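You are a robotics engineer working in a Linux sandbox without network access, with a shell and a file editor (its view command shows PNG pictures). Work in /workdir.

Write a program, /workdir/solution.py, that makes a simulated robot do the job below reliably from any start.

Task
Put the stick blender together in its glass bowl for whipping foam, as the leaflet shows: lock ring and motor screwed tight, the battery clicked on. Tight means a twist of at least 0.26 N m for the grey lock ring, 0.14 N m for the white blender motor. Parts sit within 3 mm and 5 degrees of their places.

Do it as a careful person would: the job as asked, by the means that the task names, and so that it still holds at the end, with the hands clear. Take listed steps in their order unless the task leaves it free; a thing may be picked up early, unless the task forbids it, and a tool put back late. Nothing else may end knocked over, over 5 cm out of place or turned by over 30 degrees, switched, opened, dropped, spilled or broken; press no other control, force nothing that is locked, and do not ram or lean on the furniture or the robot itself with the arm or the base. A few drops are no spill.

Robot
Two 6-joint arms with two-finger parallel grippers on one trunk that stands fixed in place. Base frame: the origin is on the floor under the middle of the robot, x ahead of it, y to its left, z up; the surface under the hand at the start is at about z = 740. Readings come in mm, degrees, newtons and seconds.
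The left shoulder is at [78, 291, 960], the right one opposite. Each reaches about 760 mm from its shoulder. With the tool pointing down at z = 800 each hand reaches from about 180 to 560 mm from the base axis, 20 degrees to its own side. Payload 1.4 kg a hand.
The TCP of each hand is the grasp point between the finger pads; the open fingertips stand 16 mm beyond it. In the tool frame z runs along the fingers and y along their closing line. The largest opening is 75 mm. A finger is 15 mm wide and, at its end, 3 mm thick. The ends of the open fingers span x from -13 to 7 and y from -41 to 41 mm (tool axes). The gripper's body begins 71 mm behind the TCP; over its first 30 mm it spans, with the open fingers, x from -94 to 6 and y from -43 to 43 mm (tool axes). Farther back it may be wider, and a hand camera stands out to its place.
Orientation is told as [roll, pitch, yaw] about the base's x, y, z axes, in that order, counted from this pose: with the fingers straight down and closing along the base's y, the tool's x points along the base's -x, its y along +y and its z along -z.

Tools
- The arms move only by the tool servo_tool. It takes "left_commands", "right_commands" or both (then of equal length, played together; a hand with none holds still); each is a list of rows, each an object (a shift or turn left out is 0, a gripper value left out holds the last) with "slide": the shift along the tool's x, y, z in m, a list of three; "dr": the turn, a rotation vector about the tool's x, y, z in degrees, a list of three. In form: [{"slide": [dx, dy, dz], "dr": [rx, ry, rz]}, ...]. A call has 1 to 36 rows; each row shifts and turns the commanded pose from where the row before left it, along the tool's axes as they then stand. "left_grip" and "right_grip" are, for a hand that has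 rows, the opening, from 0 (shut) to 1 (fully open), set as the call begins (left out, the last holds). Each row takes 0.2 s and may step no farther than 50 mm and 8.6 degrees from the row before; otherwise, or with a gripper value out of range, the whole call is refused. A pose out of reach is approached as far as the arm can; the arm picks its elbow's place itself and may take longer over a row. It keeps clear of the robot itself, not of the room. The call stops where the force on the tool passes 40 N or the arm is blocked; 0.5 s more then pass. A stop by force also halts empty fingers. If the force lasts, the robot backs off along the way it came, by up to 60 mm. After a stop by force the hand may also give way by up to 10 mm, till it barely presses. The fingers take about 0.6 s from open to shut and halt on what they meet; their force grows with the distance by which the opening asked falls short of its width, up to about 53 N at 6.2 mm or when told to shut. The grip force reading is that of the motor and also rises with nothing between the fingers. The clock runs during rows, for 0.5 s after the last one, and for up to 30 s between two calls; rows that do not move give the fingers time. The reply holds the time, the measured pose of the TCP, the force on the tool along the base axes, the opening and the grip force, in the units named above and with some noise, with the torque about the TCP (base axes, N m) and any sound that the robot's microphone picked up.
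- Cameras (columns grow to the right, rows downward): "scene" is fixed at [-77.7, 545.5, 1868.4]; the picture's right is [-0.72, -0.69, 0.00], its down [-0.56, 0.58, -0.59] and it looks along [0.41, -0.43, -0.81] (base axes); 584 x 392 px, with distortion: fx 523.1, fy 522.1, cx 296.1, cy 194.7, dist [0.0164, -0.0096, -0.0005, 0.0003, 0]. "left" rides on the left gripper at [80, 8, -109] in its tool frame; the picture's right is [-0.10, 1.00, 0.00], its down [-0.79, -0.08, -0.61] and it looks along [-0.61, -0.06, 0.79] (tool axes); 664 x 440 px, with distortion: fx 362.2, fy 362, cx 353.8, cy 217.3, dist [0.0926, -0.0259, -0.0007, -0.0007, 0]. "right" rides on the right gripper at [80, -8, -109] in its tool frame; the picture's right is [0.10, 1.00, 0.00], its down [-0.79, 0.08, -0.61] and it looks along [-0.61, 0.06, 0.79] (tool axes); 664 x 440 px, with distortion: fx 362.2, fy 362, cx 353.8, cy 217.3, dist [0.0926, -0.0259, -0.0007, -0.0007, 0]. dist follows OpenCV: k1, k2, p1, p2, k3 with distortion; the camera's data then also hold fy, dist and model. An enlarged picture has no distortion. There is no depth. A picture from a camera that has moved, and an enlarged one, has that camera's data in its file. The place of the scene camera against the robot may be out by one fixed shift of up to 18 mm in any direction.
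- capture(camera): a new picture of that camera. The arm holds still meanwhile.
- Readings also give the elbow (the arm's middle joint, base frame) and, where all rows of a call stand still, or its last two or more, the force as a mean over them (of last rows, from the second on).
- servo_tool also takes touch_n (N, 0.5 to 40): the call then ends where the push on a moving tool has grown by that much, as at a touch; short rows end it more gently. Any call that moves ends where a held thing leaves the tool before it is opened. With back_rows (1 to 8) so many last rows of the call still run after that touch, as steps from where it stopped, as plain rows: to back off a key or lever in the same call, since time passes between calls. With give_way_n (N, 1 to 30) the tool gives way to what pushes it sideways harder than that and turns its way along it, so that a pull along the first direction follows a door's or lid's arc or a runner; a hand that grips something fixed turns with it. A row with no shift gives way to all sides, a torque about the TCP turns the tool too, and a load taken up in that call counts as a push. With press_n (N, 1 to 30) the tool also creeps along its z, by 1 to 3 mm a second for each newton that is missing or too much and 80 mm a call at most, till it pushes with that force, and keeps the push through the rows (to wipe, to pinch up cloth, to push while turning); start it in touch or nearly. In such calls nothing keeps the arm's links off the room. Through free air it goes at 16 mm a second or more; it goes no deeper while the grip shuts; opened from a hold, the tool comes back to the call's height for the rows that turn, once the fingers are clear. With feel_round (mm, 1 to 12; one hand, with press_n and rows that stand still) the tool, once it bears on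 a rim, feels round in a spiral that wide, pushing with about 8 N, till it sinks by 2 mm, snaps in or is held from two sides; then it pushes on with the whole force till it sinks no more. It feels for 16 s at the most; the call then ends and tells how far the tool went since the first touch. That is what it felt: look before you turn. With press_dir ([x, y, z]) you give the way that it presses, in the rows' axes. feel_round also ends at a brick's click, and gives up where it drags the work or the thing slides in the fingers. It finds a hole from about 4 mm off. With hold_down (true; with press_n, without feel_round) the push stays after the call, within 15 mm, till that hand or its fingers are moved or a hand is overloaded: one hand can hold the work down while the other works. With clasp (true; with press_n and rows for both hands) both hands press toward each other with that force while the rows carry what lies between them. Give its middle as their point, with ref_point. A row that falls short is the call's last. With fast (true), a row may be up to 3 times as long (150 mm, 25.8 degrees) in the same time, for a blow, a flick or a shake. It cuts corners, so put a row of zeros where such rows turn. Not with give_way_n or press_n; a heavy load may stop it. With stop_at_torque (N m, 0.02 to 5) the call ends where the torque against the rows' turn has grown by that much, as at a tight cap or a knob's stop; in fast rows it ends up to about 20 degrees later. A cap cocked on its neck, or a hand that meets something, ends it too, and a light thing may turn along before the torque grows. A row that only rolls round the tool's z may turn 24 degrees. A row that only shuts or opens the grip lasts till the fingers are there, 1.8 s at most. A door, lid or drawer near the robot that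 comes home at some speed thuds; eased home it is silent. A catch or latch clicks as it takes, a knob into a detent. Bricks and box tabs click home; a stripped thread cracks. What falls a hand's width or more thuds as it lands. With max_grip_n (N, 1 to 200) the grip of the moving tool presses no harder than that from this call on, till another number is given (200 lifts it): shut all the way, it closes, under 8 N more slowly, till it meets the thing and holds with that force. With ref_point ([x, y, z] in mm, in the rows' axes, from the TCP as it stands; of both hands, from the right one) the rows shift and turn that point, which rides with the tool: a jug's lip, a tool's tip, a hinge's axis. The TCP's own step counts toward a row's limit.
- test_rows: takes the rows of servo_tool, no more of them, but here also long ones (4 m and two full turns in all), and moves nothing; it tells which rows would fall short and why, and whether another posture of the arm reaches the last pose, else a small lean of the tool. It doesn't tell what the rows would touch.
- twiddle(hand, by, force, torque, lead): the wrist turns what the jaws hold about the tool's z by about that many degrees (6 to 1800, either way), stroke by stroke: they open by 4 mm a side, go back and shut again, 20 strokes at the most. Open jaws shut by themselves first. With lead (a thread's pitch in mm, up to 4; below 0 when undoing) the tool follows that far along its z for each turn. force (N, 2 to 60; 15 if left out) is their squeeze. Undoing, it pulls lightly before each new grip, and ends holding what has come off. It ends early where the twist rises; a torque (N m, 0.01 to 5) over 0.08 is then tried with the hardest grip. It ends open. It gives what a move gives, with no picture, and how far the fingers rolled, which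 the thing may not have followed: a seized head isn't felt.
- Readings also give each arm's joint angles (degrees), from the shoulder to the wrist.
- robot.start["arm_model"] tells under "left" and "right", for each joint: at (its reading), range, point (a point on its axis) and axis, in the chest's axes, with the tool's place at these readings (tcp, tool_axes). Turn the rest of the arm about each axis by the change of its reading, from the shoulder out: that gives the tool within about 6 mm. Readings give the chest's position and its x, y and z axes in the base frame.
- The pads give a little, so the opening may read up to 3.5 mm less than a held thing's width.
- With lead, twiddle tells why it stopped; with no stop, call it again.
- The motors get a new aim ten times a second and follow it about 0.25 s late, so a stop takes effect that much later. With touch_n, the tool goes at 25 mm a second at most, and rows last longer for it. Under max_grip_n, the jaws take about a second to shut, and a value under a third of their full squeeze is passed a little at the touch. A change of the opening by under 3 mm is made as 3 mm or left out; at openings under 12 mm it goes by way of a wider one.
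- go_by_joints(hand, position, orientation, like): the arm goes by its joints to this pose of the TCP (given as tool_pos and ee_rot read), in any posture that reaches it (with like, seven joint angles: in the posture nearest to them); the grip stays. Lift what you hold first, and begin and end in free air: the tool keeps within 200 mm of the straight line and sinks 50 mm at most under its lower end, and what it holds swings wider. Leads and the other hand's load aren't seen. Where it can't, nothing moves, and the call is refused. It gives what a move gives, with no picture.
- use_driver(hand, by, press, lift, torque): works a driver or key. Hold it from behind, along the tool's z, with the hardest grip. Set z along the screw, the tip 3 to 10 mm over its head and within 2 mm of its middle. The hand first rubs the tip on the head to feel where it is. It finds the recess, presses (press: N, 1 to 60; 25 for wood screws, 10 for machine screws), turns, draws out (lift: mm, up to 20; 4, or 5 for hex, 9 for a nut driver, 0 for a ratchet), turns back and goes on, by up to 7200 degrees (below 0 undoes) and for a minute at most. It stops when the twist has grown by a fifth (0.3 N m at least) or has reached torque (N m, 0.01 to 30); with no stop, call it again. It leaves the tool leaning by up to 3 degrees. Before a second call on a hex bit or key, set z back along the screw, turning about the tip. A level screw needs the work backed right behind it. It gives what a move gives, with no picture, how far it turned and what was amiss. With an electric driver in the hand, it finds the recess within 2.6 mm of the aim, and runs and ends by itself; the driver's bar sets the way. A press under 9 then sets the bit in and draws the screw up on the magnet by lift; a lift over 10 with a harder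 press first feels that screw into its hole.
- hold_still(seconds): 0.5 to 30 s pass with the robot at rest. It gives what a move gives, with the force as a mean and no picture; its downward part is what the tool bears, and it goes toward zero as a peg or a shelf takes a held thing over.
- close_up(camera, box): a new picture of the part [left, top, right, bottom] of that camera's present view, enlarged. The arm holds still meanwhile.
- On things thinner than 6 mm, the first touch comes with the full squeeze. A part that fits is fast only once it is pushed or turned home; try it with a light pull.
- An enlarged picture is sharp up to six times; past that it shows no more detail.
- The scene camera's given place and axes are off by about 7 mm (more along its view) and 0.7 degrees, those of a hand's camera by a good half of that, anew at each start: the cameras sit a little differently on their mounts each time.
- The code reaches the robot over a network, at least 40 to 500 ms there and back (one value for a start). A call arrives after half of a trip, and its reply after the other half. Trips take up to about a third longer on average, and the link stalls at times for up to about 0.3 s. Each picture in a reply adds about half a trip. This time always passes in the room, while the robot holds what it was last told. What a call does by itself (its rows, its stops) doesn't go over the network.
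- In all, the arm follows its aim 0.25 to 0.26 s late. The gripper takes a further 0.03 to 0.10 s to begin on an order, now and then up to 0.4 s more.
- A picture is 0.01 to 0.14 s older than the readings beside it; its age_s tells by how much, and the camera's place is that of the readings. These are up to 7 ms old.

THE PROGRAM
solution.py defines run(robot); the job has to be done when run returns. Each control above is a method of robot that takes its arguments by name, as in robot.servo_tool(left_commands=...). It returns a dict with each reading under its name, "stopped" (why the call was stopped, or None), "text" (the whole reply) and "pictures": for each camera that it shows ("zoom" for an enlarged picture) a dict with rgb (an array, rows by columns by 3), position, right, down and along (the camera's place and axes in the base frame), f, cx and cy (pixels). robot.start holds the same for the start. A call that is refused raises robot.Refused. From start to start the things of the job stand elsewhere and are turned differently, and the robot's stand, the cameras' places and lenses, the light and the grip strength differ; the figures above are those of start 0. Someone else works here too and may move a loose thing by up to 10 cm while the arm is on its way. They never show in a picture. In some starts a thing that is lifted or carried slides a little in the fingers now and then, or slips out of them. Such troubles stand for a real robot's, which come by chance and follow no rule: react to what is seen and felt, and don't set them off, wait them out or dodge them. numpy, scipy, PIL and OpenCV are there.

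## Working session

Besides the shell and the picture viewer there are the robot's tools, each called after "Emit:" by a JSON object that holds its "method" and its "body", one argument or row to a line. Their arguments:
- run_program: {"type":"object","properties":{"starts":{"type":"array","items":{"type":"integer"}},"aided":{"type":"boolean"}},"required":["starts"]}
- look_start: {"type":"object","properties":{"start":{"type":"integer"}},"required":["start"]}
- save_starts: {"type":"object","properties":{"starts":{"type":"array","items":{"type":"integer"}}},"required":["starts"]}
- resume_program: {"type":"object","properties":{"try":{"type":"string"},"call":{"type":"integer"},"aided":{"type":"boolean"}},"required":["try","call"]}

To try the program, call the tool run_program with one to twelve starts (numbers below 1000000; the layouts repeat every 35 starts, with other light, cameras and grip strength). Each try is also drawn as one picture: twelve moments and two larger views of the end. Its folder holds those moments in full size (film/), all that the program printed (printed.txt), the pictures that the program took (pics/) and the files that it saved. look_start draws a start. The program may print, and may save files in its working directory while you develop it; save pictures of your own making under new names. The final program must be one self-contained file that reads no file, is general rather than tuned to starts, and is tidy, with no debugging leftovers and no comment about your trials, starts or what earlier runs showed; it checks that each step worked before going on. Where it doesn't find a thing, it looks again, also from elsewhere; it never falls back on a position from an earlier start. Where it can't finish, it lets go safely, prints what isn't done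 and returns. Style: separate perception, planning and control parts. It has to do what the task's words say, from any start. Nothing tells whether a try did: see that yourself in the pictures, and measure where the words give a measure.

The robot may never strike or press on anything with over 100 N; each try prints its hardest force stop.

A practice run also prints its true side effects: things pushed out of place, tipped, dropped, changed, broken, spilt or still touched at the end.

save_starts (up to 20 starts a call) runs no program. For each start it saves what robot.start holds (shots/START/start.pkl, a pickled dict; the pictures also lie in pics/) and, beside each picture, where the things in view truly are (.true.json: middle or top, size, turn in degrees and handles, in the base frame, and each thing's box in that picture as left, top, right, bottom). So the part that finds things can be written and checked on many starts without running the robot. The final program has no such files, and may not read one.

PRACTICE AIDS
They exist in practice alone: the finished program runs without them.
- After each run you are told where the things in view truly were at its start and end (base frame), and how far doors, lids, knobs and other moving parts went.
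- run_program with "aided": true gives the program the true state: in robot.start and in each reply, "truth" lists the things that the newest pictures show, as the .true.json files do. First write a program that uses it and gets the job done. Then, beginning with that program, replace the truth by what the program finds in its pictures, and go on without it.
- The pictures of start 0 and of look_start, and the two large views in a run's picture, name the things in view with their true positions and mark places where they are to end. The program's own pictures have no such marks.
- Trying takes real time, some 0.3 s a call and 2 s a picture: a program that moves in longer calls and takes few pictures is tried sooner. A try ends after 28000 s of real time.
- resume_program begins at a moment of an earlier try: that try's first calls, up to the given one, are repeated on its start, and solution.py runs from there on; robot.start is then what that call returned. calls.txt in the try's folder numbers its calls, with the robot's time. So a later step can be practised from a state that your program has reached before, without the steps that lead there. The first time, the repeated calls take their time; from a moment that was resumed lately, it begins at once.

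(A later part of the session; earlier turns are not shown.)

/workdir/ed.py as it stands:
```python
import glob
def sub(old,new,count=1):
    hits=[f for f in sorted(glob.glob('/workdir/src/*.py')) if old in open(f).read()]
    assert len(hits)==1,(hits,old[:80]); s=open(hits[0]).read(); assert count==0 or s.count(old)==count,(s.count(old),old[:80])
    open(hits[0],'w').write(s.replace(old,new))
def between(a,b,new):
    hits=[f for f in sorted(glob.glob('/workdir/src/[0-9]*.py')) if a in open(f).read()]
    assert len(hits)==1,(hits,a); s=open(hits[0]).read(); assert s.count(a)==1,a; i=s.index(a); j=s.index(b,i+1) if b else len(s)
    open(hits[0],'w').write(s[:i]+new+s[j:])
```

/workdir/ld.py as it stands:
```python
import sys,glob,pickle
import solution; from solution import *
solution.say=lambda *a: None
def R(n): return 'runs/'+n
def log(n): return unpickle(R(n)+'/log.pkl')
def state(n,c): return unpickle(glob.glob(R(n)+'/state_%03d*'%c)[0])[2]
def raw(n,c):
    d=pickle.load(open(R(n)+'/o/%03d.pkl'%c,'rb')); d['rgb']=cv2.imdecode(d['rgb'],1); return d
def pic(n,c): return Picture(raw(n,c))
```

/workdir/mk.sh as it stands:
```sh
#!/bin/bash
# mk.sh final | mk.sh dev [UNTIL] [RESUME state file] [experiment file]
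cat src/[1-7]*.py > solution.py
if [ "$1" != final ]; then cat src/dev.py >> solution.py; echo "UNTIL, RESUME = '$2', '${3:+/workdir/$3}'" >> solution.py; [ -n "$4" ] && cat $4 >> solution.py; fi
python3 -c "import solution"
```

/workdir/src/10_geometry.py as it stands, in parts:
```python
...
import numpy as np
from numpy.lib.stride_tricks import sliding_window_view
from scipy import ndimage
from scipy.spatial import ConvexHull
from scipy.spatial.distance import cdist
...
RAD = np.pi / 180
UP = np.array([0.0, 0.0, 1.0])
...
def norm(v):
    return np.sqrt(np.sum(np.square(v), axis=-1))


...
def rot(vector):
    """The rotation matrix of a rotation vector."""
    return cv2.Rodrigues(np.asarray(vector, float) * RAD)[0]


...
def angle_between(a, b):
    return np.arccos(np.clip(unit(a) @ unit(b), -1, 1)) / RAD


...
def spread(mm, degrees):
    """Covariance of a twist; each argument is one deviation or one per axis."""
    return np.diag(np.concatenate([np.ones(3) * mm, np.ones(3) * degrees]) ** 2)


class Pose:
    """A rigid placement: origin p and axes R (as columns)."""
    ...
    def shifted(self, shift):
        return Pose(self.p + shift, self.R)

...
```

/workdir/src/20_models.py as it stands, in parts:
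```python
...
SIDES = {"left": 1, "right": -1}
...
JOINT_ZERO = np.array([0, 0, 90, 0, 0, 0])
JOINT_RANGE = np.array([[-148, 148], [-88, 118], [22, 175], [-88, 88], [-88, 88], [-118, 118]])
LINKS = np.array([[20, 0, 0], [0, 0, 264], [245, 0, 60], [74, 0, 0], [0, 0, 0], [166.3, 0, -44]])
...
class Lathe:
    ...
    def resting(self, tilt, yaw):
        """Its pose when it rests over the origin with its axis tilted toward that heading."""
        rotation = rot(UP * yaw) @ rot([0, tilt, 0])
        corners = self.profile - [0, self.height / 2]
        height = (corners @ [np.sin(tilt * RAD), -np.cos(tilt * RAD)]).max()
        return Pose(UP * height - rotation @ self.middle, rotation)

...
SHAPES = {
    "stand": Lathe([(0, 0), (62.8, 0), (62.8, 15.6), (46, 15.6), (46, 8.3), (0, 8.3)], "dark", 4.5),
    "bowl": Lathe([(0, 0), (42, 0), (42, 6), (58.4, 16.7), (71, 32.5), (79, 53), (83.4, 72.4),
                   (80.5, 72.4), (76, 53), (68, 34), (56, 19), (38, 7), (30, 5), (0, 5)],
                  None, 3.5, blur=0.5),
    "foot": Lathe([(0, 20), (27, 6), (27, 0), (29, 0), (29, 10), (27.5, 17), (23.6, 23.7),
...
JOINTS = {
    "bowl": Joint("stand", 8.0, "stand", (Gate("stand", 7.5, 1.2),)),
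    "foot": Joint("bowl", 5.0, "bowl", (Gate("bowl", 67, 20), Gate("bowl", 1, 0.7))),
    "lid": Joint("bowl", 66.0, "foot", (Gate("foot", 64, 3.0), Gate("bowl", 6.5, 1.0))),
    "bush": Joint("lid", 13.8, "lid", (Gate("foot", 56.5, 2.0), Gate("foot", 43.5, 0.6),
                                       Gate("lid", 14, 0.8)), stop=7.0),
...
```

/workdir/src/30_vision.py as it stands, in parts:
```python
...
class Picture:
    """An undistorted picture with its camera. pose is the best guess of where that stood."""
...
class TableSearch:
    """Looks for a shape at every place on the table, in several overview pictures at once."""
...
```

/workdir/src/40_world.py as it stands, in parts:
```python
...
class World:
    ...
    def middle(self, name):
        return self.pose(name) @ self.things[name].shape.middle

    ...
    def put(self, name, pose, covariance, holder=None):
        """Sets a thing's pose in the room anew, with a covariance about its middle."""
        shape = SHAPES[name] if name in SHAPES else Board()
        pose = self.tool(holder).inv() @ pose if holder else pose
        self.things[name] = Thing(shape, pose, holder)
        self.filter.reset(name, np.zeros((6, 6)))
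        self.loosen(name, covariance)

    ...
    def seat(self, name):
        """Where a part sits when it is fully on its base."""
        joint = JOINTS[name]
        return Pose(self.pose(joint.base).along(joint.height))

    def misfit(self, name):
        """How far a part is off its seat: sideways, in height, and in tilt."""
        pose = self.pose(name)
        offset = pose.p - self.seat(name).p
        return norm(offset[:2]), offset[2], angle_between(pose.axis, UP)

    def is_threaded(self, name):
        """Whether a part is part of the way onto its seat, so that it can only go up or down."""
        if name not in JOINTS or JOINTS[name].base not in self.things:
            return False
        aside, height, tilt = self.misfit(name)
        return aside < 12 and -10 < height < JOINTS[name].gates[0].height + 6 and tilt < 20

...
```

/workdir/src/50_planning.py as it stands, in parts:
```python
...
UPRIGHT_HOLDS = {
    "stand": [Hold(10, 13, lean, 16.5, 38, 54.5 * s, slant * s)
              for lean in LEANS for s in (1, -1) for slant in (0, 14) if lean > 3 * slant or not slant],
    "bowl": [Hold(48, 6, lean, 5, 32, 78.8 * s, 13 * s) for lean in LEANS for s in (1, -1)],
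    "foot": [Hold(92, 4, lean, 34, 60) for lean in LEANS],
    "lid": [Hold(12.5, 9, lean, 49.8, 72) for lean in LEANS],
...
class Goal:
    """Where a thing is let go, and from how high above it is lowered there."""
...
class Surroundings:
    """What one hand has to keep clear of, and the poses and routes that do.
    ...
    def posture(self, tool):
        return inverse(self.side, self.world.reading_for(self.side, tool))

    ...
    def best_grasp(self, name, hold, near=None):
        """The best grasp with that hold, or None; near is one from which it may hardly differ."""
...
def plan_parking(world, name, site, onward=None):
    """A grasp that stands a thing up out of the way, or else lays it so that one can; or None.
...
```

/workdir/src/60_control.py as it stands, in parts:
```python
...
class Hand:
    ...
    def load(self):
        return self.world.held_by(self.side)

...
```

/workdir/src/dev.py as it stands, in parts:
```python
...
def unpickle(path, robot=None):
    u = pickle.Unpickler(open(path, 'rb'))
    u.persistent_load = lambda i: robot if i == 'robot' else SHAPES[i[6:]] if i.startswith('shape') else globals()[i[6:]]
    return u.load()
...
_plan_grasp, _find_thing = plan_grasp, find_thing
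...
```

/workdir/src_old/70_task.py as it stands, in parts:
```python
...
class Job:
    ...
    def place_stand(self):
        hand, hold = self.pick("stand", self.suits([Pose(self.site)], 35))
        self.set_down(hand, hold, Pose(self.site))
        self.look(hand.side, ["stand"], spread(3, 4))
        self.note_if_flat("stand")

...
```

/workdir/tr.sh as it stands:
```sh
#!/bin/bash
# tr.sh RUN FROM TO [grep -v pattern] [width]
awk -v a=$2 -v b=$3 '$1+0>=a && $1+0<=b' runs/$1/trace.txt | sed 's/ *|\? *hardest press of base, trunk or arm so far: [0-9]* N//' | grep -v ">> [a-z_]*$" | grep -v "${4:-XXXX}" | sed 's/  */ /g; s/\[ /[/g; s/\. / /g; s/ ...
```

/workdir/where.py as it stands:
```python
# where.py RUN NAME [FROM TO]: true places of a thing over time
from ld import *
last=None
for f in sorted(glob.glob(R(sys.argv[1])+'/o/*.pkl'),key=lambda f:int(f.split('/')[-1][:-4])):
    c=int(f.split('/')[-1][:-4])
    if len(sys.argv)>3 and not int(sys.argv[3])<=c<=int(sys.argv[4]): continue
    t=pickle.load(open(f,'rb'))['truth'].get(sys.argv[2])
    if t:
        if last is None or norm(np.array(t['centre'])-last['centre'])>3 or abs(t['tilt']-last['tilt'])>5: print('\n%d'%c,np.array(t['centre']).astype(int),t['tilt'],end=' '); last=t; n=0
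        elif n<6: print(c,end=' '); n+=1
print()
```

```bash
cd /workdir; python3 - <<'E'
from ed import *
if 'sliding_window_view' not in open('src/10_geometry.py').read():
    sub('from scipy.spatial import ConvexHull','from numpy.lib.stride_tricks import sliding_window_view\nfrom scipy import ndimage\nfrom scipy.spatial import ConvexHull')
E
cat > t_find.py <<'E'
from ld import *
import time,os
for f in sys.argv[1:]:
    run=f.split('/')[1]; name=f[:-4].split('_')[-1]; w,pics,area,k=unpickle(f); ps=[]; t=None
    for c,pose,hands in pics:
        d=raw(run,c); p=Picture(d); p.pose,p.hands=pose,hands; ps.append(p); t=d['truth'].get(name,t)
    t0=time.time(); g=solution._find_thing(w,TableSearch(ps),name,area,**k)
    print(f[5:-4],len(ps),*(['%.2f'%g.score,w.middle(name).round(),'%.0f'%angle_between(g.pose.axis,UP)] if g else [None]),t and (t['centre'],t['tilt']),'!!!'*bool(g and t and norm(w.middle(name)-t['centre'])>12),'%.0fs'%(time.time()-t0),flush=True)
    if g and os.environ.get('PLAN') and name in JOINTS:
        j=JOINTS[name]; h=solution._plan_grasp(w,name,[Goal(w.seat(name).shifted(UP*j.stop),j.gates[0].height+20-j.stop)]); print('   plan',h and (h.side,h.hold.lean,round(h.merit)),w.is_threaded(name))
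E
./mk.sh dev && PLAN=1 python3 t_find.py runs/033_start73/find_{442,520,484}_lid.pkl runs/033_start72/find_{724,804}_coupling.pkl runs/033_start{72,74,83}/find_*_lid.pkl runs/033_start73/find_{166,219}_stand.pkl
```

```text
033_start73/find_442_lid 6 0.43 [318. -33. 878.] 40 ([316.0, -32.0, 877.0], 40)  21s
   plan None False
033_start73/find_520_lid 6 None ([316.0, -32.0, 877.0], 40)  8s
033_start73/find_484_lid 22 0.45 [317. -34. 878.] 40 ([316.0, -32.0, 877.0], 40)  69s
   plan None False
033_start72/find_724_coupling 6 0.54 [323. -52. 861.] 5 ([323.0, -53.0, 862.0], 0)  5s
   plan ('right', 0, 27) False
033_start72/find_804_coupling 5 None ([323.0, -53.0, 862.0], 0)  4s
033_start72/find_318_lid 5 0.45 [ 606. -215.  761.] 1 ([602.0, -217.0, 762.0], 0)  12s
   plan ('right', 24, 22) False
033_start74/find_499_lid 6 0.51 [297. -40. 828.] 2 ([296.0, -40.0, 828.0], 0)  20s
   plan ('right', 12, 18) True
033_start83/find_262_lid 5 0.49 [ 616. -233.  761.] 0 ([616.0, -231.0, 762.0], 0)  11s
   plan ('right', -12, 22) False
033_start83/find_315_lid 4 0.55 [ 618. -231.  761.] 1 ([618.0, -230.0, 762.0], 0)  10s
   plan ('right', -12, 22) False
033_start83/find_380_lid 5 0.46 [ 620. -231.  763.] 1 ([620.0, -229.0, 762.0], 0)  10s
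   plan ('right', 24, 22) False
033_start73/find_166_stand 6 0.65 [500.  44. 756.] 0 ([497.0, 44.0, 756.0], 0)  15s
033_start73/find_219_stand 6 0.68 [291. -51. 747.] 0 ([288.0, -51.0, 748.0], 0)  7s
```

```bash
cd /workdir && cat > t8.py <<'E'
from ld import *
w,pics,area,k=unpickle('runs/033_start73/find_442_lid.pkl')
site=w.pose('stand').p; sh=SHAPES['lid']; j=JOINTS['lid']; goal=Goal(w.seat('lid'),j.gates[0].height+20)
for yaw in range(0,360,45):
  for tilt,r,z in ((40,27,878),):
    p=sh.resting(tilt,yaw); p=p.shifted(np.array([*(site+rot(UP*yaw)@[r,0,0])[:2],z])-p@sh.middle)
    w.put('lid',p,spread(1,1))
    gs=[(s[0],h.lean,h.radius) for s in SIDES for h in UPRIGHT_HOLDS['lid'] if Surroundings(w,s,alone=True).best_grasp('lid',h)]
    g=solution._plan_grasp(w,'lid',[goal]); g2=g or plan_parking(w,'lid',site,goal)
    print(yaw,len(gs),gs[:6],bool(g),bool(g2),flush=True)
E
python3 t8.py
```

```text
0 8 [('l', 36, 0.0), ('l', 46, 0.0), ('l', 54, 0.0), ('l', 60, 0.0), ('r', 36, 0.0), ('r', 46, 0.0)] False True
45 12 [('l', 0, 0.0), ('l', 12, 0.0), ('l', 24, 0.0), ('l', 36, 0.0), ('l', 46, 0.0), ('l', 54, 0.0)] False True
90 12 [('l', 0, 0.0), ('l', 12, 0.0), ('l', 24, 0.0), ('l', 36, 0.0), ('l', 46, 0.0), ('l', 54, 0.0)] False True
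135 14 [('l', 0, 0.0), ('l', 12, 0.0), ('l', 24, 0.0), ('l', 36, 0.0), ('l', -12, 0.0), ('l', -24, 0.0)] False True
180 18 [('l', 0, 0.0), ('l', 12, 0.0), ('l', 24, 0.0), ('l', 36, 0.0), ('l', 46, 0.0), ('l', 54, 0.0)] False True
225 12 [('l', 24, 0.0), ('l', 36, 0.0), ('l', 46, 0.0), ('l', 54, 0.0), ('l', 60, 0.0), ('l', -24, 0.0)] False True
270 12 [('l', 46, 0.0), ('l', 54, 0.0), ('l', 60, 0.0), ('r', 0, 0.0), ('r', 12, 0.0), ('r', 24, 0.0)] False True
315 12 [('l', 46, 0.0), ('l', 54, 0.0), ('l', 60, 0.0), ('r', 0, 0.0), ('r', 12, 0.0), ('r', 24, 0.0)] False True
```

```bash
cd /workdir && ls runs/033_start73/state_42* && sed -n '423,427p' runs/033_start73/calls.txt | cut -c1-100 && ./mk.sh dev mount_bush runs/033_start73/state_425_recover.pkl
```

```text
runs/033_start73/state_425_recover.pkl
423 1067.6 s servo_tool
424 1068.7 s servo_tool
425 1070.2 s servo_tool
426 1071.1 s servo_tool
427 1073.0 s servo_tool
```

Emit:
{"method": "resume_program", "body": {
  "try": "033_start73",
  "call": 425,
  "aided": true
}}

```text
start 73: the program ran to its end; ended at 1345 s after 103 calls; force stops 0; side effects: none; picture: runs/034_start73/film.png
truly, at the start (base frame, mm): bowl stand middle [500.0, 48.0, 756.0], turned 2.0 degrees; small glass bowl middle [575.0, 215.0, 784.0], turned -90.0 degrees; white blender foot middle [285.0, -49.0, 806.0], turned 140.0 degrees; clear splash lid middle [575.0, -175.0, 762.0], turned -90.0 degrees; teal shaft bush middle [452.0, 192.0, 757.0], turned -90.0 degrees; black drive coupling middle [433.0, -300.0, 748.0], turned -180.0 degrees; grey lock ring middle [399.0, 311.0, 756.0], turned -91.0 degrees; white blender motor middle [440.0, -75.0, 802.0], turned -90.0 degrees; teal battery pack middle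 [378.0, -196.0, 768.0], turned 121.0 degrees; green parts board middle [530.0, 20.0, 744.0], turned -90.0 degrees
truly, at the end (base frame, mm): small glass bowl middle [290.0, -35.0, 785.0], turned -158.0 degrees; white blender foot middle [290.0, -34.0, 819.0], turned 146.0 degrees; clear splash lid middle [290.0, -36.0, 828.0], turned -19.0 degrees; teal shaft bush middle [452.0, 192.0, 757.0], turned -90.0 degrees; black drive coupling middle [433.0, -300.0, 748.0], turned -180.0 degrees; grey lock ring middle [399.0, 311.0, 756.0], turned -91.0 degrees; white blender motor middle [440.0, -75.0, 802.0], turned -90.0 degrees; teal battery pack middle [378.0, -196.0, 768.0], turned 121.0 degrees; green parts board middle [530.0, 20.0, 744.0], turned -90.0 degrees
mlid 528; STOPPED
```

```bash
cd /workdir; ./mk.sh dev && df -h /workdir | tail -1
```

```text
/dev/vda        252G   13G   69G  16% /
```

Emit:
{"method": "run_program", "body": {
  "starts": [100,101,102,103,104,105,106,107,108,109,110,111],
  "aided": true
}}

```text
start 100: the program ran to its end; ended at 1205 s after 558 calls; force stops 2, the hardest at 40 N; side effects: none; picture: runs/035_start100/film.png
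truly, at the start (base frame, mm): bowl stand middle [614.0, 25.0, 756.0], turned -158.0 degrees; small glass bowl middle [625.0, 215.0, 784.0], turned -90.0 degrees; white blender foot middle [398.0, 80.0, 806.0], turned 111.0 degrees; clear splash lid middle [625.0, -175.0, 762.0], turned -90.0 degrees; teal shaft bush middle [447.0, 197.0, 757.0], turned 74.0 degrees; black drive coupling middle [415.0, -158.0, 748.0], turned 75.0 degrees; grey lock ring middle [375.0, 359.0, 750.0], turned 112.0 degrees; white blender motor middle [465.0, -73.0, 772.0], turned -109.0 degrees; teal battery pack middle [468.0, -291.0, 767.0], turned -56.0 degrees; green parts board middle [580.0, 20.0, 744.0], turned -90.0 degrees
truly, at the end (base frame, mm): small glass bowl middle [298.0, -36.0, 785.0], turned 170.0 degrees; white blender foot middle [297.0, -37.0, 819.0], turned 54.0 degrees; clear splash lid middle [297.0, -37.0, 828.0], turned 169.0 degrees; grey lock ring middle [297.0, -37.0, 840.0], turned -142.0 degrees; white blender motor middle [297.0, -37.0, 925.0], turned -122.0 degrees; teal battery pack middle [297.0, -37.0, 992.0], turned 82.0 degrees; teal t-shirt middle [561.0, 593.0, 772.0], its own corners (two of the hem, then the upper outer ends) [[565.0, 514.0, 741.0], [557.0, 586.0, 741.0], [659.0, 642.0, 741.0], [484.0, 538.0, 741.0]], the middle of its top edge [584.0, 677.0, 745.0], 20% lying open
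[43 stand is not where it was] [47 left hand was stopped] [51 left hand was stopped] psta 113; mbow 141; mfoo 169; mlid 205; mbus 247; mrin 288; srin 376 0.51@16; mcou 425; mmot 462; smot 512 0.26@25; mbat 550;

start 101: the program ran to its end; ended at 1603 s after 626 calls; force stops 0; side effects: none; picture: runs/035_start101/film.png
truly, at the start (base frame, mm): bowl stand middle [633.0, -65.0, 756.0], turned 166.0 degrees; small glass bowl middle [623.0, 129.0, 784.0], turned -89.0 degrees; white blender foot middle [466.0, 2.0, 814.0], turned 82.0 degrees; clear splash lid middle [631.0, -261.0, 762.0], turned -89.0 degrees; teal shaft bush middle [481.0, 106.0, 757.0], turned -89.0 degrees; black drive coupling middle [524.0, -143.0, 760.0], turned 79.0 degrees; grey lock ring middle [408.0, 172.0, 754.0], turned -79.0 degrees; white blender motor middle [400.0, -128.0, 764.0], turned -143.0 degrees; teal battery pack middle [489.0, -244.0, 769.0], turned -89.0 degrees; green parts board middle [582.0, -67.0, 744.0], turned -89.0 degrees
truly, at the end (base frame, mm): bowl stand middle [264.0, -6.0, 748.0], turned -38.0 degrees; small glass bowl middle [264.0, -5.0, 785.0], turned -169.0 degrees; white blender foot middle [265.0, -6.0, 819.0], turned 51.0 degrees; clear splash lid middle [264.0, -5.0, 828.0], turned -89.0 degrees; grey lock ring middle [264.0, -5.0, 840.0], turned 169.0 degrees; white blender motor middle [265.0, -6.0, 925.0], turned -124.0 degrees; teal battery pack middle [265.0, -6.0, 992.0], turned -49.0 degrees; teal t-shirt middle [561.0, 493.0, 772.0], its own corners (two of the hem, then the upper outer ends) [[565.0, 414.0, 741.0], [557.0, 486.0, 741.0], [659.0, 543.0, 741.0], [484.0, 438.0, 741.0]], the middle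 of its top edge [583.0, 577.0, 745.0], 20% lying open
[47 stand slipped out of hand] [96 stand slipped out of hand] psta 155; mbow 207; mfoo 249; mlid 292; mbus 335; mrin 378; srin 466 0.47@16; mcou 494; mmot 530; smot 583 0.24@25; mbat 618;

start 102: the program ran to its end; ended at 1106 s after 483 calls; force stops 0; side effects: none; picture: runs/035_start102/film.png
truly, at the start (base frame, mm): bowl stand middle [532.0, -120.0, 756.0], turned -89.0 degrees; small glass bowl middle [581.0, 59.0, 784.0], turned 6.0 degrees; white blender foot middle [400.0, -141.0, 814.0], turned 117.0 degrees; clear splash lid middle [575.0, -314.0, 762.0], turned -89.0 degrees; teal shaft bush middle [427.0, 53.0, 757.0], turned -89.0 degrees; black drive coupling middle [445.0, -346.0, 760.0], turned 148.0 degrees; grey lock ring middle [395.0, 150.0, 758.0], turned -152.0 degrees; white blender motor middle [439.0, -217.0, 802.0], turned -89.0 degrees; teal battery pack middle [387.0, -347.0, 769.0], turned 174.0 degrees; teal t-shirt middle [511.0, 443.0, 772.0], its own corners (two of the hem, then the upper outer ends) [[515.0, 364.0, 741.0], [507.0, 436.0, 741.0], [609.0, 492.0, 741.0], [434.0, 388.0, 741.0]], the middle of its top edge [534.0, 527.0, 745.0], 20% lying open; green parts board middle [527.0, -120.0, 744.0], turned -89.0 degrees
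truly, at the end (base frame, mm): bowl stand middle [285.0, -36.0, 748.0], turned -43.0 degrees; small glass bowl middle [285.0, -37.0, 785.0], turned -66.0 degrees; white blender foot middle [285.0, -38.0, 819.0], turned 99.0 degrees; clear splash lid middle [285.0, -37.0, 828.0], turned 126.0 degrees; grey lock ring middle [285.0, -37.0, 840.0], turned 69.0 degrees; white blender motor middle [285.0, -38.0, 925.0], turned -139.0 degrees; teal battery pack middle [286.0, -38.0, 993.0], turned -96.0 degrees; teal t-shirt middle [511.0, 443.0, 772.0], its own corners (two of the hem, then the upper outer ends) [[515.0, 364.0, 741.0], [507.0, 436.0, 741.0], [609.0, 492.0, 741.0], [434.0, 388.0, 741.0]], the middle of its top edge [534.0, 527.0, 745.0], 20% lying open
psta 59; mbow 85; mfoo 114; mlid 145; mbus 187; mrin 223; srin 312 0.49@14; mcou 358; mmot 392; smot 442 0.28@25; mbat 476;

start 103: the program ran to its end; ended at 1132 s after 471 calls; force stops 0; side effects: none; picture: runs/035_start103/film.png
truly, at the start (base frame, mm): bowl stand middle [547.0, -116.0, 756.0], turned 33.0 degrees; small glass bowl middle [596.0, 73.0, 784.0], turned -89.0 degrees; white blender foot middle [393.0, -130.0, 814.0], turned -20.0 degrees; clear splash lid middle [573.0, -328.0, 762.0], turned -91.0 degrees; teal shaft bush middle [438.0, 44.0, 757.0], turned -91.0 degrees; black drive coupling middle [461.0, -423.0, 760.0], turned 156.0 degrees; grey lock ring middle [434.0, 259.0, 750.0], turned 174.0 degrees; white blender motor middle [394.0, -235.0, 772.0], turned -54.0 degrees; teal battery pack middle [396.0, -324.0, 769.0], turned 134.0 degrees; green parts board middle [531.0, -133.0, 744.0], turned -91.0 degrees; teal t-shirt middle [511.0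, 443.0, 772.0], its own corners (two of the hem, then the upper outer ends) [[515.0, 364.0, 741.0], [507.0, 436.0, 741.0], [609.0, 492.0, 741.0], [434.0, 388.0, 741.0]], the middle of its top edge [534.0, 527.0, 745.0], 20% lying open
truly, at the end (base frame, mm): small glass bowl middle [280.0, -26.0, 785.0], turned -174.0 degrees; clear splash lid middle [280.0, -27.0, 828.0], turned 99.0 degrees; grey lock ring middle [280.0, -27.0, 840.0], turned 51.0 degrees; white blender motor middle [280.0, -27.0, 925.0], turned -150.0 degrees; teal battery pack middle [280.0, -27.0, 992.0], turned 144.0 degrees; teal t-shirt middle [511.0, 443.0, 772.0], its own corners (two of the hem, then the upper outer ends) [[515.0, 364.0, 741.0], [507.0, 436.0, 741.0], [609.0, 492.0, 741.0], [434.0, 388.0, 741.0]], the middle of its top edge [534.0, 527.0, 745.0], 20% lying open
psta 58; mbow 84; mfoo 111; mlid 143; mbus 187; mrin 225; srin 312 0.51@16; mcou 338; mmot 370; smot 423 0.28@25; mbat 463;

start 104: the program ran to its end; ended at 987 s after 487 calls; force stops 0; side effects: none; picture: runs/035_start104/film.png
truly, at the start (base frame, mm): bowl stand middle [616.0, 72.0, 756.0], turned -91.0 degrees; small glass bowl middle [629.0, 258.0, 784.0], turned -91.0 degrees; white blender foot middle [492.0, 160.0, 814.0], turned -91.0 degrees; clear splash lid middle [624.0, -132.0, 762.0], turned -91.0 degrees; teal shaft bush middle [440.0, 238.0, 757.0], turned -64.0 degrees; grey lock ring middle [468.0, 345.0, 758.0], turned 165.0 degrees; white blender motor middle [478.0, 82.0, 772.0], turned -40.0 degrees; teal battery pack middle [424.0, -178.0, 767.0], turned -97.0 degrees; green parts board middle [581.0, 64.0, 744.0], turned -91.0 degrees
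truly, at the end (base frame, mm): bowl stand middle [295.0, -37.0, 748.0], turned -164.0 degrees; small glass bowl middle [294.0, -37.0, 785.0], turned 176.0 degrees; white blender foot middle [293.0, -38.0, 819.0], turned -169.0 degrees; clear splash lid middle [294.0, -38.0, 828.0], turned -63.0 degrees; grey lock ring middle [294.0, -38.0, 840.0], turned -13.0 degrees; white blender motor middle [293.0, -38.0, 925.0], turned 10.0 degrees; teal battery pack middle [294.0, -38.0, 993.0], turned -46.0 degrees
psta 58; mbow 85; mfoo 113; mlid 147; mbus 187; mrin 231; srin 322 0.39@14; mcou 351; mmot 385; smot 440 0.33@24; mbat 479;

start 105: the program ran to its end; ended at 1272 s after 566 calls; force stops 0; side effects: none; picture: runs/035_start105/film.png
truly, at the start (base frame, mm): bowl stand middle [609.0, 24.0, 756.0], turned -51.0 degrees; small glass bowl middle [630.0, 210.0, 784.0], turned -89.0 degrees; white blender foot middle [370.0, -59.0, 806.0], turned -40.0 degrees; clear splash lid middle [635.0, -180.0, 762.0], turned -89.0 degrees; teal shaft bush middle [489.0, 189.0, 757.0], turned -89.0 degrees; black drive coupling middle [424.0, -188.0, 748.0], turned 88.0 degrees; grey lock ring middle [478.0, 296.0, 758.0], turned -32.0 degrees; white blender motor middle [466.0, -79.0, 772.0], turned 107.0 degrees; teal battery pack middle [493.0, -161.0, 769.0], turned -89.0 degrees; green parts board middle [588.0, 15.0, 744.0], turned -89.0 degrees
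truly, at the end (base frame, mm): bowl stand middle [292.0, -42.0, 748.0], turned 10.0 degrees; small glass bowl middle [292.0, -42.0, 785.0], turned -170.0 degrees; white blender foot middle [292.0, -43.0, 819.0], turned -24.0 degrees; clear splash lid middle [292.0, -43.0, 828.0], turned -111.0 degrees; grey lock ring middle [292.0, -43.0, 840.0], turned 151.0 degrees; white blender motor middle [292.0, -43.0, 925.0], turned 11.0 degrees; teal battery pack middle [292.0, -43.0, 992.0], turned -9.0 degrees; teal t-shirt middle [561.0, 593.0, 772.0], its own corners (two of the hem, then the upper outer ends) [[565.0, 514.0, 741.0], [557.0, 586.0, 741.0], [659.0, 642.0, 741.0], [484.0, 538.0, 741.0]], the middle of its top edge [584.0, 677.0, 745.0], 20% lying open
psta 106; [109 bowl is not where it was] mbow 180; mfoo 210; mlid 242; mbus 281; mrin 320; srin 408 0.40@14; mcou 434; mmot 468; smot 520 0.31@24; mbat 558;

start 106: the program ran to its end; ended at 1204 s after 579 calls; force stops 0; side effects: none; picture: runs/035_start106/film.png
truly, at the start (base frame, mm): bowl stand middle [585.0, -80.0, 756.0], turned -90.0 degrees; small glass bowl middle [631.0, 93.0, 784.0], turned 8.0 degrees; white blender foot middle [333.0, -143.0, 806.0], turned 84.0 degrees; clear splash lid middle [625.0, -275.0, 762.0], turned -90.0 degrees; teal shaft bush middle [465.0, 89.0, 757.0], turned -153.0 degrees; black drive coupling middle [495.0, -399.0, 748.0], turned 3.0 degrees; grey lock ring middle [431.0, 192.0, 757.0], turned -7.0 degrees; white blender motor middle [377.0, -88.0, 764.0], turned -176.0 degrees; teal battery pack middle [498.0, -281.0, 769.0], turned 93.0 degrees; green parts board middle [580.0, -80.0, 744.0], turned -90.0 degrees
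truly, at the end (base frame, mm): small glass bowl middle [268.0, 0.0, 785.0], turned -115.0 degrees; clear splash lid middle [267.0, -1.0, 828.0], turned -117.0 degrees; white blender motor middle [267.0, -1.0, 925.0], turned -135.0 degrees; teal battery pack middle [267.0, -1.0, 992.0], turned 103.0 degrees; teal t-shirt middle [561.0, 493.0, 772.0], its own corners (two of the hem, then the upper outer ends) [[565.0, 414.0, 741.0], [557.0, 486.0, 741.0], [659.0, 542.0, 741.0], [484.0, 438.0, 741.0]], the middle of its top edge [584.0, 577.0, 745.0], 20% lying open
psta 105; [133 bowl does not sit right] mbow 168; mfoo 201; mlid 235; mbus 277; mrin 318; srin 406 0.43@12; mcou 443; mmot 483; smot 536 0.33@26; mbat 571;

start 107: the program ran to its end; ended at 1490 s after 621 calls; force stops 0; side effects: none; picture: runs/035_start107/film.png
truly, at the start (base frame, mm): bowl stand middle [631.0, -27.0, 756.0], turned 81.0 degrees; small glass bowl middle [620.0, 150.0, 784.0], turned 98.0 degrees; white blender foot middle [327.0, -43.0, 763.0], turned -114.0 degrees; clear splash lid middle [620.0, -218.0, 762.0], turned -87.0 degrees; teal shaft bush middle [460.0, 144.0, 757.0], turned -87.0 degrees; black drive coupling middle [472.0, -251.0, 760.0], turned 17.0 degrees; grey lock ring middle [383.0, 238.0, 754.0], turned 167.0 degrees; white blender motor middle [442.0, -112.0, 772.0], turned 39.0 degrees; teal battery pack middle [418.0, -199.0, 767.0], turned 75.0 degrees; green parts board middle [566.0, -26.0, 744.0], turned -87.0 degrees
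truly, at the end (base frame, mm): small glass bowl middle [288.0, -45.0, 785.0], turned 5.0 degrees; white blender foot middle [287.0, -46.0, 819.0], turned 112.0 degrees; clear splash lid middle [288.0, -45.0, 828.0], turned -49.0 degrees; grey lock ring middle [288.0, -45.0, 840.0], turned 28.0 degrees; white blender motor middle [288.0, -46.0, 925.0], turned 99.0 degrees; teal battery pack middle [288.0, -46.0, 992.0], turned 126.0 degrees; teal t-shirt middle [561.0, 543.0, 772.0], its own corners (two of the hem, then the upper outer ends) [[565.0, 464.0, 741.0], [557.0, 536.0, 741.0], [659.0, 592.0, 741.0], [484.0, 488.0, 741.0]], the middle of its top edge [584.0, 627.0, 745.0], 20% lying open
psta 105; mbow 135; mfoo 183; [214 lid does not sit right] mlid 271; mbus 312; mrin 351; srin 444 0.37@14; mcou 475; mmot 516; smot 568 0.26@24; mbat 615;

start 108: the program ran to its end; ended at 1366 s after 575 calls; force stops 0; side effects: none; picture: runs/035_start108/film.png
truly, at the start (base frame, mm): bowl stand middle [500.0, 48.0, 756.0], turned 2.0 degrees; small glass bowl middle [575.0, 215.0, 784.0], turned -90.0 degrees; white blender foot middle [285.0, -49.0, 806.0], turned 140.0 degrees; clear splash lid middle [575.0, -175.0, 762.0], turned -90.0 degrees; teal shaft bush middle [452.0, 192.0, 757.0], turned -90.0 degrees; black drive coupling middle [433.0, -300.0, 748.0], turned -180.0 degrees; grey lock ring middle [399.0, 311.0, 756.0], turned -91.0 degrees; white blender motor middle [440.0, -75.0, 802.0], turned -90.0 degrees; teal battery pack middle [378.0, -195.0, 768.0], turned 121.0 degrees; green parts board middle [530.0, 20.0, 744.0], turned -90.0 degrees
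truly, at the end (base frame, mm): bowl stand middle [289.0, -41.0, 748.0], turned 30.0 degrees; small glass bowl middle [289.0, -40.0, 785.0], turned -160.0 degrees; white blender foot middle [291.0, -39.0, 819.0], turned 146.0 degrees; clear splash lid middle [290.0, -40.0, 828.0], turned -74.0 degrees; grey lock ring middle [290.0, -40.0, 840.0], turned 12.0 degrees; white blender motor middle [291.0, -39.0, 925.0], turned -139.0 degrees; teal battery pack middle [291.0, -39.0, 992.0], turned 173.0 degrees; teal t-shirt middle [510.0, 593.0, 772.0], its own corners (two of the hem, then the upper outer ends) [[515.0, 514.0, 741.0], [507.0, 586.0, 741.0], [609.0, 643.0, 741.0], [434.0, 538.0, 741.0]], the middle of its top edge [533.0, 677.0, 745.0], 20% lying open
psta 100; mbow 124; mfoo 161; mlid 195; mbus 238; [242 ring is not where it was] mrin 331; srin 421 0.40@14; mcou 448; mmot 481; smot 533 0.29@25; mbat 568;

start 109: the program ran to its end; ended at 1253 s after 572 calls; force stops 0; side effects: none; picture: runs/035_start109/film.png
truly, at the start (base frame, mm): bowl stand middle [573.0, 24.0, 756.0], turned -176.0 degrees; small glass bowl middle [584.0, 215.0, 784.0], turned -94.0 degrees; white blender foot middle [451.0, 14.0, 814.0], turned 125.0 degrees; clear splash lid middle [575.0, -175.0, 762.0], turned -90.0 degrees; teal shaft bush middle [433.0, 195.0, 757.0], turned -90.0 degrees; black drive coupling middle [452.0, -278.0, 760.0], turned 141.0 degrees; grey lock ring middle [309.0, 266.0, 750.0], turned -122.0 degrees; white blender motor middle [352.0, 20.0, 768.0], turned -100.0 degrees; teal battery pack middle [426.0, -116.0, 769.0], turned 84.0 degrees; green parts board middle [530.0, 20.0, 744.0], turned -90.0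 degrees; teal t-shirt middle [510.0, 593.0, 772.0], its own corners (two of the hem, then the upper outer ends) [[515.0, 514.0, 741.0], [507.0, 586.0, 741.0], [609.0, 643.0, 741.0], [434.0, 538.0, 741.0]], the middle of its top edge [533.0, 677.0, 745.0], 20% lying open
truly, at the end (base frame, mm): small glass bowl middle [295.0, -40.0, 785.0], turned -135.0 degrees; white blender foot middle [296.0, -41.0, 819.0], turned 82.0 degrees; clear splash lid middle [296.0, -40.0, 828.0], turned -10.0 degrees; grey lock ring middle [296.0, -40.0, 840.0], turned 2.0 degrees; white blender motor middle [296.0, -41.0, 925.0], turned -99.0 degrees; teal battery pack middle [296.0, -41.0, 992.0], turned 13.0 degrees; teal t-shirt middle [510.0, 593.0, 772.0], its own corners (two of the hem, then the upper outer ends) [[515.0, 514.0, 741.0], [507.0, 586.0, 741.0], [609.0, 643.0, 741.0], [434.0, 538.0, 741.0]], the middle of its top edge [533.0, 677.0, 745.0], 20% lying open
psta 108; mbow 137; mfoo 165; mlid 199; mbus 238; mrin 313; srin 408 0.56@17; mcou 436; mmot 474; smot 529 0.31@26; mbat 564;

start 110: the program ran to its end; ended at 1385 s after 603 calls; force stops 0; side effects: none; picture: runs/035_start110/film.png
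truly, at the start (base frame, mm): bowl stand middle [583.0, 36.0, 756.0], turned 110.0 degrees; small glass bowl middle [580.0, 229.0, 784.0], turned -89.0 degrees; white blender foot middle [304.0, 122.0, 763.0], turned 78.0 degrees; clear splash lid middle [584.0, -161.0, 762.0], turned -89.0 degrees; teal shaft bush middle [394.0, 216.0, 757.0], turned 92.0 degrees; black drive coupling middle [453.0, -248.0, 760.0], turned -126.0 degrees; grey lock ring middle [404.0, 369.0, 750.0], turned 136.0 degrees; white blender motor middle [351.0, -107.0, 768.0], turned -112.0 degrees; teal battery pack middle [385.0, -169.0, 767.0], turned 84.0 degrees; green parts board middle [537.0, 34.0, 744.0], turned -89.0 degrees; teal t-shirt middle [510.0, 593.0, 772.0], its own corners (two of the hem, then the upper outer ends) [[515.0, 514.0, 741.0], [507.0, 586.0, 741.0], [609.0, 643.0, 741.0], [434.0, 538.0, 741.0]], the middle of its top edge [533.0, 677.0, 745.0], 20% lying open
truly, at the end (base frame, mm): bowl stand middle [293.0, -35.0, 748.0], turned 46.0 degrees; small glass bowl middle [293.0, -34.0, 785.0], turned -161.0 degrees; white blender foot middle [294.0, -35.0, 819.0], turned -24.0 degrees; clear splash lid middle [293.0, -34.0, 828.0], turned 120.0 degrees; grey lock ring middle [293.0, -34.0, 840.0], turned -101.0 degrees; white blender motor middle [294.0, -35.0, 925.0], turned -80.0 degrees; teal battery pack middle [294.0, -35.0, 992.0], turned 104.0 degrees; teal t-shirt middle [510.0, 593.0, 772.0], its own corners (two of the hem, then the upper outer ends) [[515.0, 514.0, 741.0], [507.0, 586.0, 741.0], [609.0, 643.0, 741.0], [434.0, 538.0, 741.0]], the middle of its top edge [533.0, 677.0, 745.0], 20% lying open
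psta 105; mbow 131; mfoo 165; [176 lid slipped out of hand] mlid 255; mbus 302; mrin 350; srin 443 0.44@15; mcou 473; mmot 507; smot 558 0.22@26; mbat 595;

start 111: the program ran to its end; ended at 1410 s after 636 calls; force stops 0; side effects: none; picture: runs/035_start111/film.png
truly, at the start (base frame, mm): bowl stand middle [590.0, -37.0, 756.0], turned -90.0 degrees; small glass bowl middle [630.0, 158.0, 784.0], turned -90.0 degrees; white blender foot middle [466.0, 51.0, 814.0], turned 130.0 degrees; clear splash lid middle [629.0, -232.0, 762.0], turned -90.0 degrees; teal shaft bush middle [488.0, 139.0, 757.0], turned -90.0 degrees; black drive coupling middle [571.0, -358.0, 748.0], turned -19.0 degrees; grey lock ring middle [452.0, 348.0, 750.0], turned 24.0 degrees; white blender motor middle [457.0, -84.0, 772.0], turned 146.0 degrees; teal battery pack middle [484.0, -182.0, 769.0], turned 170.0 degrees
truly, at the end (base frame, mm): bowl stand middle [292.0, -39.0, 748.0], turned 24.0 degrees; small glass bowl middle [293.0, -39.0, 785.0], turned 172.0 degrees; clear splash lid middle [294.0, -39.0, 828.0], turned -74.0 degrees; white blender motor middle [295.0, -40.0, 925.0], turned 110.0 degrees; teal battery pack middle [295.0, -39.0, 992.0], turned 109.0 degrees; teal t-shirt middle [560.0, 543.0, 772.0], its own corners (two of the hem, then the upper outer ends) [[565.0, 464.0, 741.0], [557.0, 536.0, 741.0], [659.0, 593.0, 741.0], [484.0, 488.0, 741.0]], the middle of its top edge [583.0, 627.0, 745.0], 20% lying open
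[58 stand slipped out of hand] psta 99; mbow 128; mfoo 158; [192 lid does not sit right] mlid 227; [229 bush is not where it was] mbus 320; mrin 366; srin 454 0.47@16; [456 there is no room to grasp coupling] mcou 508; mmot 540; smot 590 0.21@24; mbat 628;
```

```bash
cd /workdir; cp -r src src_035; ./tr.sh 035_start100 38 56 'FIND [lbrmfc]' 190 | head -24; python3 where.py 035_start100 stand 1 90
```

```text
38 r park.travel 14 [239 -420 1008] miss [-0.1 -0.2 -0.9 0.2 0.2 -0.3] F [-1 2 -1] Mz -0.02 w 0.0
38 FIND stand 0.59 [616.8 21.8 753.8] tilt 0 true [614.0, 25.0, 756.0] 0 1s
38 STEP place_stand
38 plan stand left 10 24 merit 21.3 [-23 84 14 59 9 -21] to [295 -40 738.8] 3.8s
40 l take.travel 39 [607 75 818] miss [2.5 -1.1 0.7 -0.2 -0.4 0.2] F [-5 3 1] Mz -0.02 w 74.5
41 see l stand ok 0.62,0.62,0.62,0.61 /0.85 moved [1.5 0.2 1.2] 0.1 err [4.3 -3 -1] tilt 0.3/0
42 l take.move 3 [608 77 795] miss [-0.7 0.8 -2.5 0.3 0.3 0.2] F [-6 2 0] Mz -0.01 w 38.6
43 see l stand FAIL 0.18,0.24 /0.88 moved [0 0 0] 0.0 err [3.9 -3 -1.5] tilt 0.0/0
43 SETBACK the stand is not where it was
43 STEP recover
44 l withdraw.relax 1 [610 76 799] miss [1.4 -1.8 3.5 -0.2 -0.5 -0.1] F [-4 2 -0] Mz 0.00 w 38.6
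45 l withdraw.grip 1 [605 78 793] miss [-3.2 0.9 -3 0.3 0.7 -0] F [2 -1 -0] Mz -0.01 w 50.5
46 l rise.move 4 [609 77 817] miss [0.5 -0.2 -4 -0.1 0 -0.1] F [-17 8 -3] Mz 0.00 w 50.5
47 >> servo_tool stopped in row 1 (left hand): the force on the tool passed its limit at 40 N (the readings are from after the stop); the commanded pose is now the measured one
47 SETBACK the left hand was stopped
47 l park.travel 41 [590 85 794] miss [0 0 0 0 0 0] F [-3 2 -1] Mz -0.01 w 50.5
47 STEP recover
49 l withdraw.relax 1 [589 85 793] miss [-0.9 0 -1.7 0.1 0.3 -0.1] F [1 -2 0] Mz 0.02 w 50.5
50 l withdraw.grip 1 [587 86 792] miss [-2.8 0.9 -2.9 0.3 0.7 -0.1] F [-4 2 -1] Mz 0.02 w 62.4
51 >> servo_tool stopped in row 2 (left hand): the force on the tool passed its limit at 40 N (the readings are from after the stop); the commanded pose is now the measured one
51 SETBACK the left hand was stopped
51 l rise.move 2 [581 88 787] miss [0 0 0 0 0 -0] F [-2 1 -2] Mz -0.02 w 62.4
54 l park.travel 41 [240 410 1011] miss [-0.7 -1.2 0.4 -0.2 0 -0.3] F [1 0 1] Mz 0.02 w 62.4
56 l _overview.travel 37 [583 -25 1000] miss [3.1 -1.8 0.9 -0.6 -0.7 0.1] F [-2 1 -1] Mz 0.01 w 0.0

10 [614  25 756] 0 12 14 16 18 20 22 
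57 [649  74 756] 0 59 61 64 66 68 71 
```

```bash
cd /workdir && cat > st2.py <<'E'
from ld import *
rows=[]
for r in glob.glob('runs/03[0125]_*'):
    try: L=log(r[5:])
    except Exception as e: continue
    for e in L:
        if 'q' in e and abs(e['wrench'][2])<6: rows.append([e['q'][2],norm(e['F'][:2]),e['cmd'][2]])
rows=np.array(rows)
for a in (10,20,24,27,30,33,36,40,45,50,60):
    b={10:20,20:24,36:40,40:45,45:50,50:60,60:200}.get(a,a+3); m=rows[(rows[:,0]>=a)&(rows[:,0]<b)]
    if len(m): print(a,b,len(m),np.percentile(m[:,1],[50,90,100]).round())
print([(e['call'],e['q'][2].round(),e['cmd'][2].round()) for e in log('035_start100') if 'q' in e and 39<e['call']<52])
E
python3 st2.py; ./tr.sh 035_start106 121 134 'move\|peck' 150; ./tr.sh 035_start107 199 215 'move\|peck' 150;  ./tr.sh 035_start111 180 205 'move\|peck\|travel' 150
```

```text
10 20 1 [3. 3. 3.]
24 27 3 [ 3. 16. 19.]
27 30 27 [4. 5. 5.]
30 33 32 [3. 5. 6.]
33 36 49 [3. 5. 6.]
36 40 229 [3. 6. 7.]
40 45 491 [3. 6. 8.]
45 50 393 [3. 6. 8.]
50 60 523 [2. 5. 6.]
60 200 14443 [ 1.  3. 17.]
[(40, np.float64(37.0), np.float64(38.0)), (42, np.float64(32.0), np.float64(32.0)), (44, np.float64(31.0), np.float64(32.0)), (45, np.float64(32.0), np.float64(32.0)), (46, np.float64(26.0), np.float64(24.0)), (47, np.float64(28.0), np.float64(28.0)), (49, np.float64(28.0), np.float64(28.0)), (50, np.float64(28.0), np.float64(28.0)), (51, np.float64(28.0), np.float64(28.0))]
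128 GATE bowl 7.5 calls 6 [0.7 4.7 0.7]
130 l release.grip 1 [315 58 805] miss [1.9 -1.1 -3.9 -0.5 0 -0.3] F [0 2 2] Mz -0.01 w 18.7
133 SEATED bowl False [2.9 0.2 0.4] true [0 -1 37] 0
133 SETBACK the bowl does not sit right
133 STEP recover
134 l withdraw.relax 1 [314 61 868] miss [-0.1 1 -0.3 0.1 0.1 0.1] F [-2 1 -0] Mz 0.01 w 18.7
204 GATE lid 64 calls 5 [2.2 58.9 0.4]
209 GATE lid 6.5 calls 5 [1.5 3.7 0.4]
211 r release.grip 1 [287 -48 841] miss [-3.4 -1.3 -2.7 -0.2 0.7 0.6] F [-1 -1 1] Mz 0.00 w 64.0
214 SEATED lid False [2.9 -0.9 0.5] true [0 0 43] 0
214 SETBACK the lid does not sit right
214 STEP recover
215 l withdraw.relax 1 [217 64 960] miss [-0.3 -1.4 1.7 -0.2 -0.2 -0.2] F [0 0 -0] Mz 0.01 w 74.9
180 GATE lid 64 calls 5 [2.6 59.3 0.2]
186 GATE lid 6.5 calls 6 [2.3 2.4 0.3]
188 r release.relax 1 [293 -41 843] miss [0.6 0.5 -0.1 0.1 0 0] F [1 2 -2] Mz -0.01 w 49.0
189 r release.grip 1 [294 -42 844] miss [1.1 -0.5 0.2 0.1 0 -0.2] F [1 2 -1] Mz 0.00 w 63.9
192 SEATED lid False [2.9 -0.4 0.4] true [1 -1 43] 0
192 SETBACK the lid does not sit right
192 STEP recover
193 l withdraw.relax 1 [225 68 957] miss [2.5 0.1 1 -0.2 -0.2 0.4] F [-2 2 -1] Mz -0.01 w 75.0
196 r withdraw.relax 1 [291 -43 904] miss [0.1 0.2 -0.4 0 0 -0] F [0 0 -0] Mz -0.01 w 63.9
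197 r withdraw.grip 1 [292 -44 904] miss [0.5 -0.1 -0.4 0 0 -0.1] F [0 0 -1] Mz 0.01 w 75.0
```

```bash
cd /workdir && python3 - <<'E'
from ed import *
sub('[22, 175]','[27, 175]')
sub('''        joint = JOINTS[name]
        aside, height, tilt = self.misfit(name)
        seated = (aside < 2.6 and -3 < height < (0 if joint.snaps else joint.stop) + 2
                  and tilt < min(3.5, 3.2 / SHAPES[name].radius / RAD))''','''        joint, shape = JOINTS[name], SHAPES[name]
        aside, height, tilt = self.misfit(name)
        seated = (aside < (4 if shape.is_wide else 2.6) and tilt < min(3.5, 3.2 / shape.radius / RAD)
                  and -3 < height < (0 if joint.snaps else joint.stop) + 2)''')
E
./mk.sh dev; cat t2.py; python3 - <<'E'
import json,glob,numpy as np
out=[]
for s in range(35):
    T={}
    for f in glob.glob(f'shots/{s}/pics/*.true.json')+glob.glob(f'shots/{s}/*.true.json'):
        d=json.load(open(f)); d=d if isinstance(d,list) else d.get('things',d.get('truth'))
        for t in d: T[t['name']]=t
    for n,t in T.items():
        if any(k in n for k in ('stand','glass','lid')):
            c=t['centre']; out.append((round(min(np.hypot(c[0]-60,c[1]-y) for y in (300,-300))),s,n[-5:],c[:2]))
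print(sorted(out)[::-1][:10])
E
```

```text
# t2.py STATEFILE : plans the rest of the job offline
from ld import *
import time
j=unpickle(glob.glob(sys.argv[1])[0])[2]; t=time.time()
def shift(g):
    print(' ',g.name,g.side,g.hold.tip,g.hold.lean,g.hold.slant,'m%.0f'%g.merit,g.goal.pose.p.round(),'%.0fs'%(time.time()-t)); j.world.things[g.name]=Thing(SHAPES[g.name],g.goal.pose)
j.mover.shift=shift
for a,n in j.todo:
    if a=='place': j.place(n)
    if a=='mount':
        J=JOINTS[n]; shift(j._prepared_grasp(n,Goal(j.world.seat(n).shifted(UP*J.stop),J.gates[0].height+20-J.stop))); j.world.things[n].pose=j.world.seat(n)
[(718, 20, 'stand', [722.0, -23.0]), (662, 26, 'stand', [667.0, 37.0]), (660, 12, 'stand', [655.0, 14.0]), (642, 20, ' bowl', [684.0, 147.0]), (642, 13, 'stand', [651.0, -50.0]), (633, 2, 'stand', [631.0, -27.0]), (629, 21, 'stand', [635.0, 44.0]), (624, 8, 'stand', [644.0, -80.0]), (621, 20, 'h lid', [678.0, -243.0]), (619, 31, 'stand', [633.0, -65.0])]
```

```bash
cd /workdir && cat > t9.py <<'E'
from ld import *
j=unpickle(glob.glob('runs/032_start55/state_0*place_stand.pkl')[0])[2]; w=j.world
for r in sorted(glob.glob('runs/03[25]_*/state_03*place_stand.pkl'))[:20]:
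    o=unpickle(r)[2].world
    for s in SIDES: w.filter[s,'arm'][:]=o.filter[s,'arm']
    g=solution._plan_grasp(w,'stand',[Goal(Pose([295,-40,740]))])
    print(r[14:17],g and (g.side[0],g.hold.lean,g.hold.slant,round(g.merit),int(Surroundings(w,g.side).posture(g.tool)[2])),end='; ',flush=True)
E
python3 t9.py; ./tr.sh 035_start109 250 314 'move\|peck\|travel\|see' 150;  ./tr.sh 035_start111 454 458 'move\|peck\|travel' 150
```

```text
55/ ('r', 54, 0, 15, 41); 58/ ('r', 54, 0, 15, 41); 62/ ('r', 54, 0, 15, 44); 63/ ('r', 54, 0, 14, 39); 64/ ('r', 54, 0, 15, 45); 65/ ('r', 54, 0, 14, 37); 66/ ('r', 54, 0, 15, 41); 67/ ('r', 54, 0, 15, 44); 68/ ('r', 54, 0, 15, 44); 69/ ('r', 54, 0, 15, 41); 70/ ('r', 54, 0, 15, 43); 71/ ('r', 54, 0, 15, 43); 100 ('r', 54, 0, 13, 37); 101 ('r', 54, 0, 15, 41); 102 ('r', 54, 0, 15, 45); 103 ('r', 54, 0, 15, 45); 104 ('r', 54, 0, 15, 41); 105 ('r', 54, 0, 15, 42); 106 ('r', 54, 0, 15, 43); 107 ('r', 54, 0, 15, 47); 269 REVIEW ring 0.68 2
269 REVIEW coupling 0.57 5
269 REVIEW motor 0.60 3
269 REVIEW battery 0.60 4
277 SEATED bush True [0.1 -0.3 0.3] true [0 0 9] 0
277 STEP mount_ring
277 plan ring left 5 12 merit 27.7 [-8 16 143 10 12 -48] to [295.5 -37.4 836.9] 1.4s
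284 l take.grip 1 [308 266 761] miss [0.7 -0.8 0.2 -0.2 0.1 -0.4] F [-1 0 5] Mz 0.03 w 58.0
293 GATE ring 54.5 calls 1 [0.6 58.3 0.2]
298 GATE ring 38 calls 5 [0.6 33.8 0.2]
303 GATE ring 25 calls 5 [0.5 21 0.4]
308 GATE ring 16 calls 5 [0.3 12.7 0.3]
310 l release.grip 1 [293 -35 856] miss [-2.1 2 -2.9 0.4 0.5 -0.1] F [0 -1 3] Mz -0.02 w 73.1
313 SEATED ring True [1.1 6.8 0.1] true [0 1 27] 0
313 STEP screw_ring
454 SEATED ring True [0.1 0.3 0.3] true [0 0 21] 0
454 STEP mount_coupling
454 plan coupling right 11 50 merit 22.2 [-23 69 63 47 37 92] to [294.3 -39.9 876.1] 0.7s
456 SETBACK there is no room to grasp the coupling
456 STEP recover
457 r withdraw.relax 1 [559 -381 802] miss [-0.3 -0.1 -0.3 0.4 -0.1 -0] F [2 0 -0] Mz 0.01 w 75.0
```

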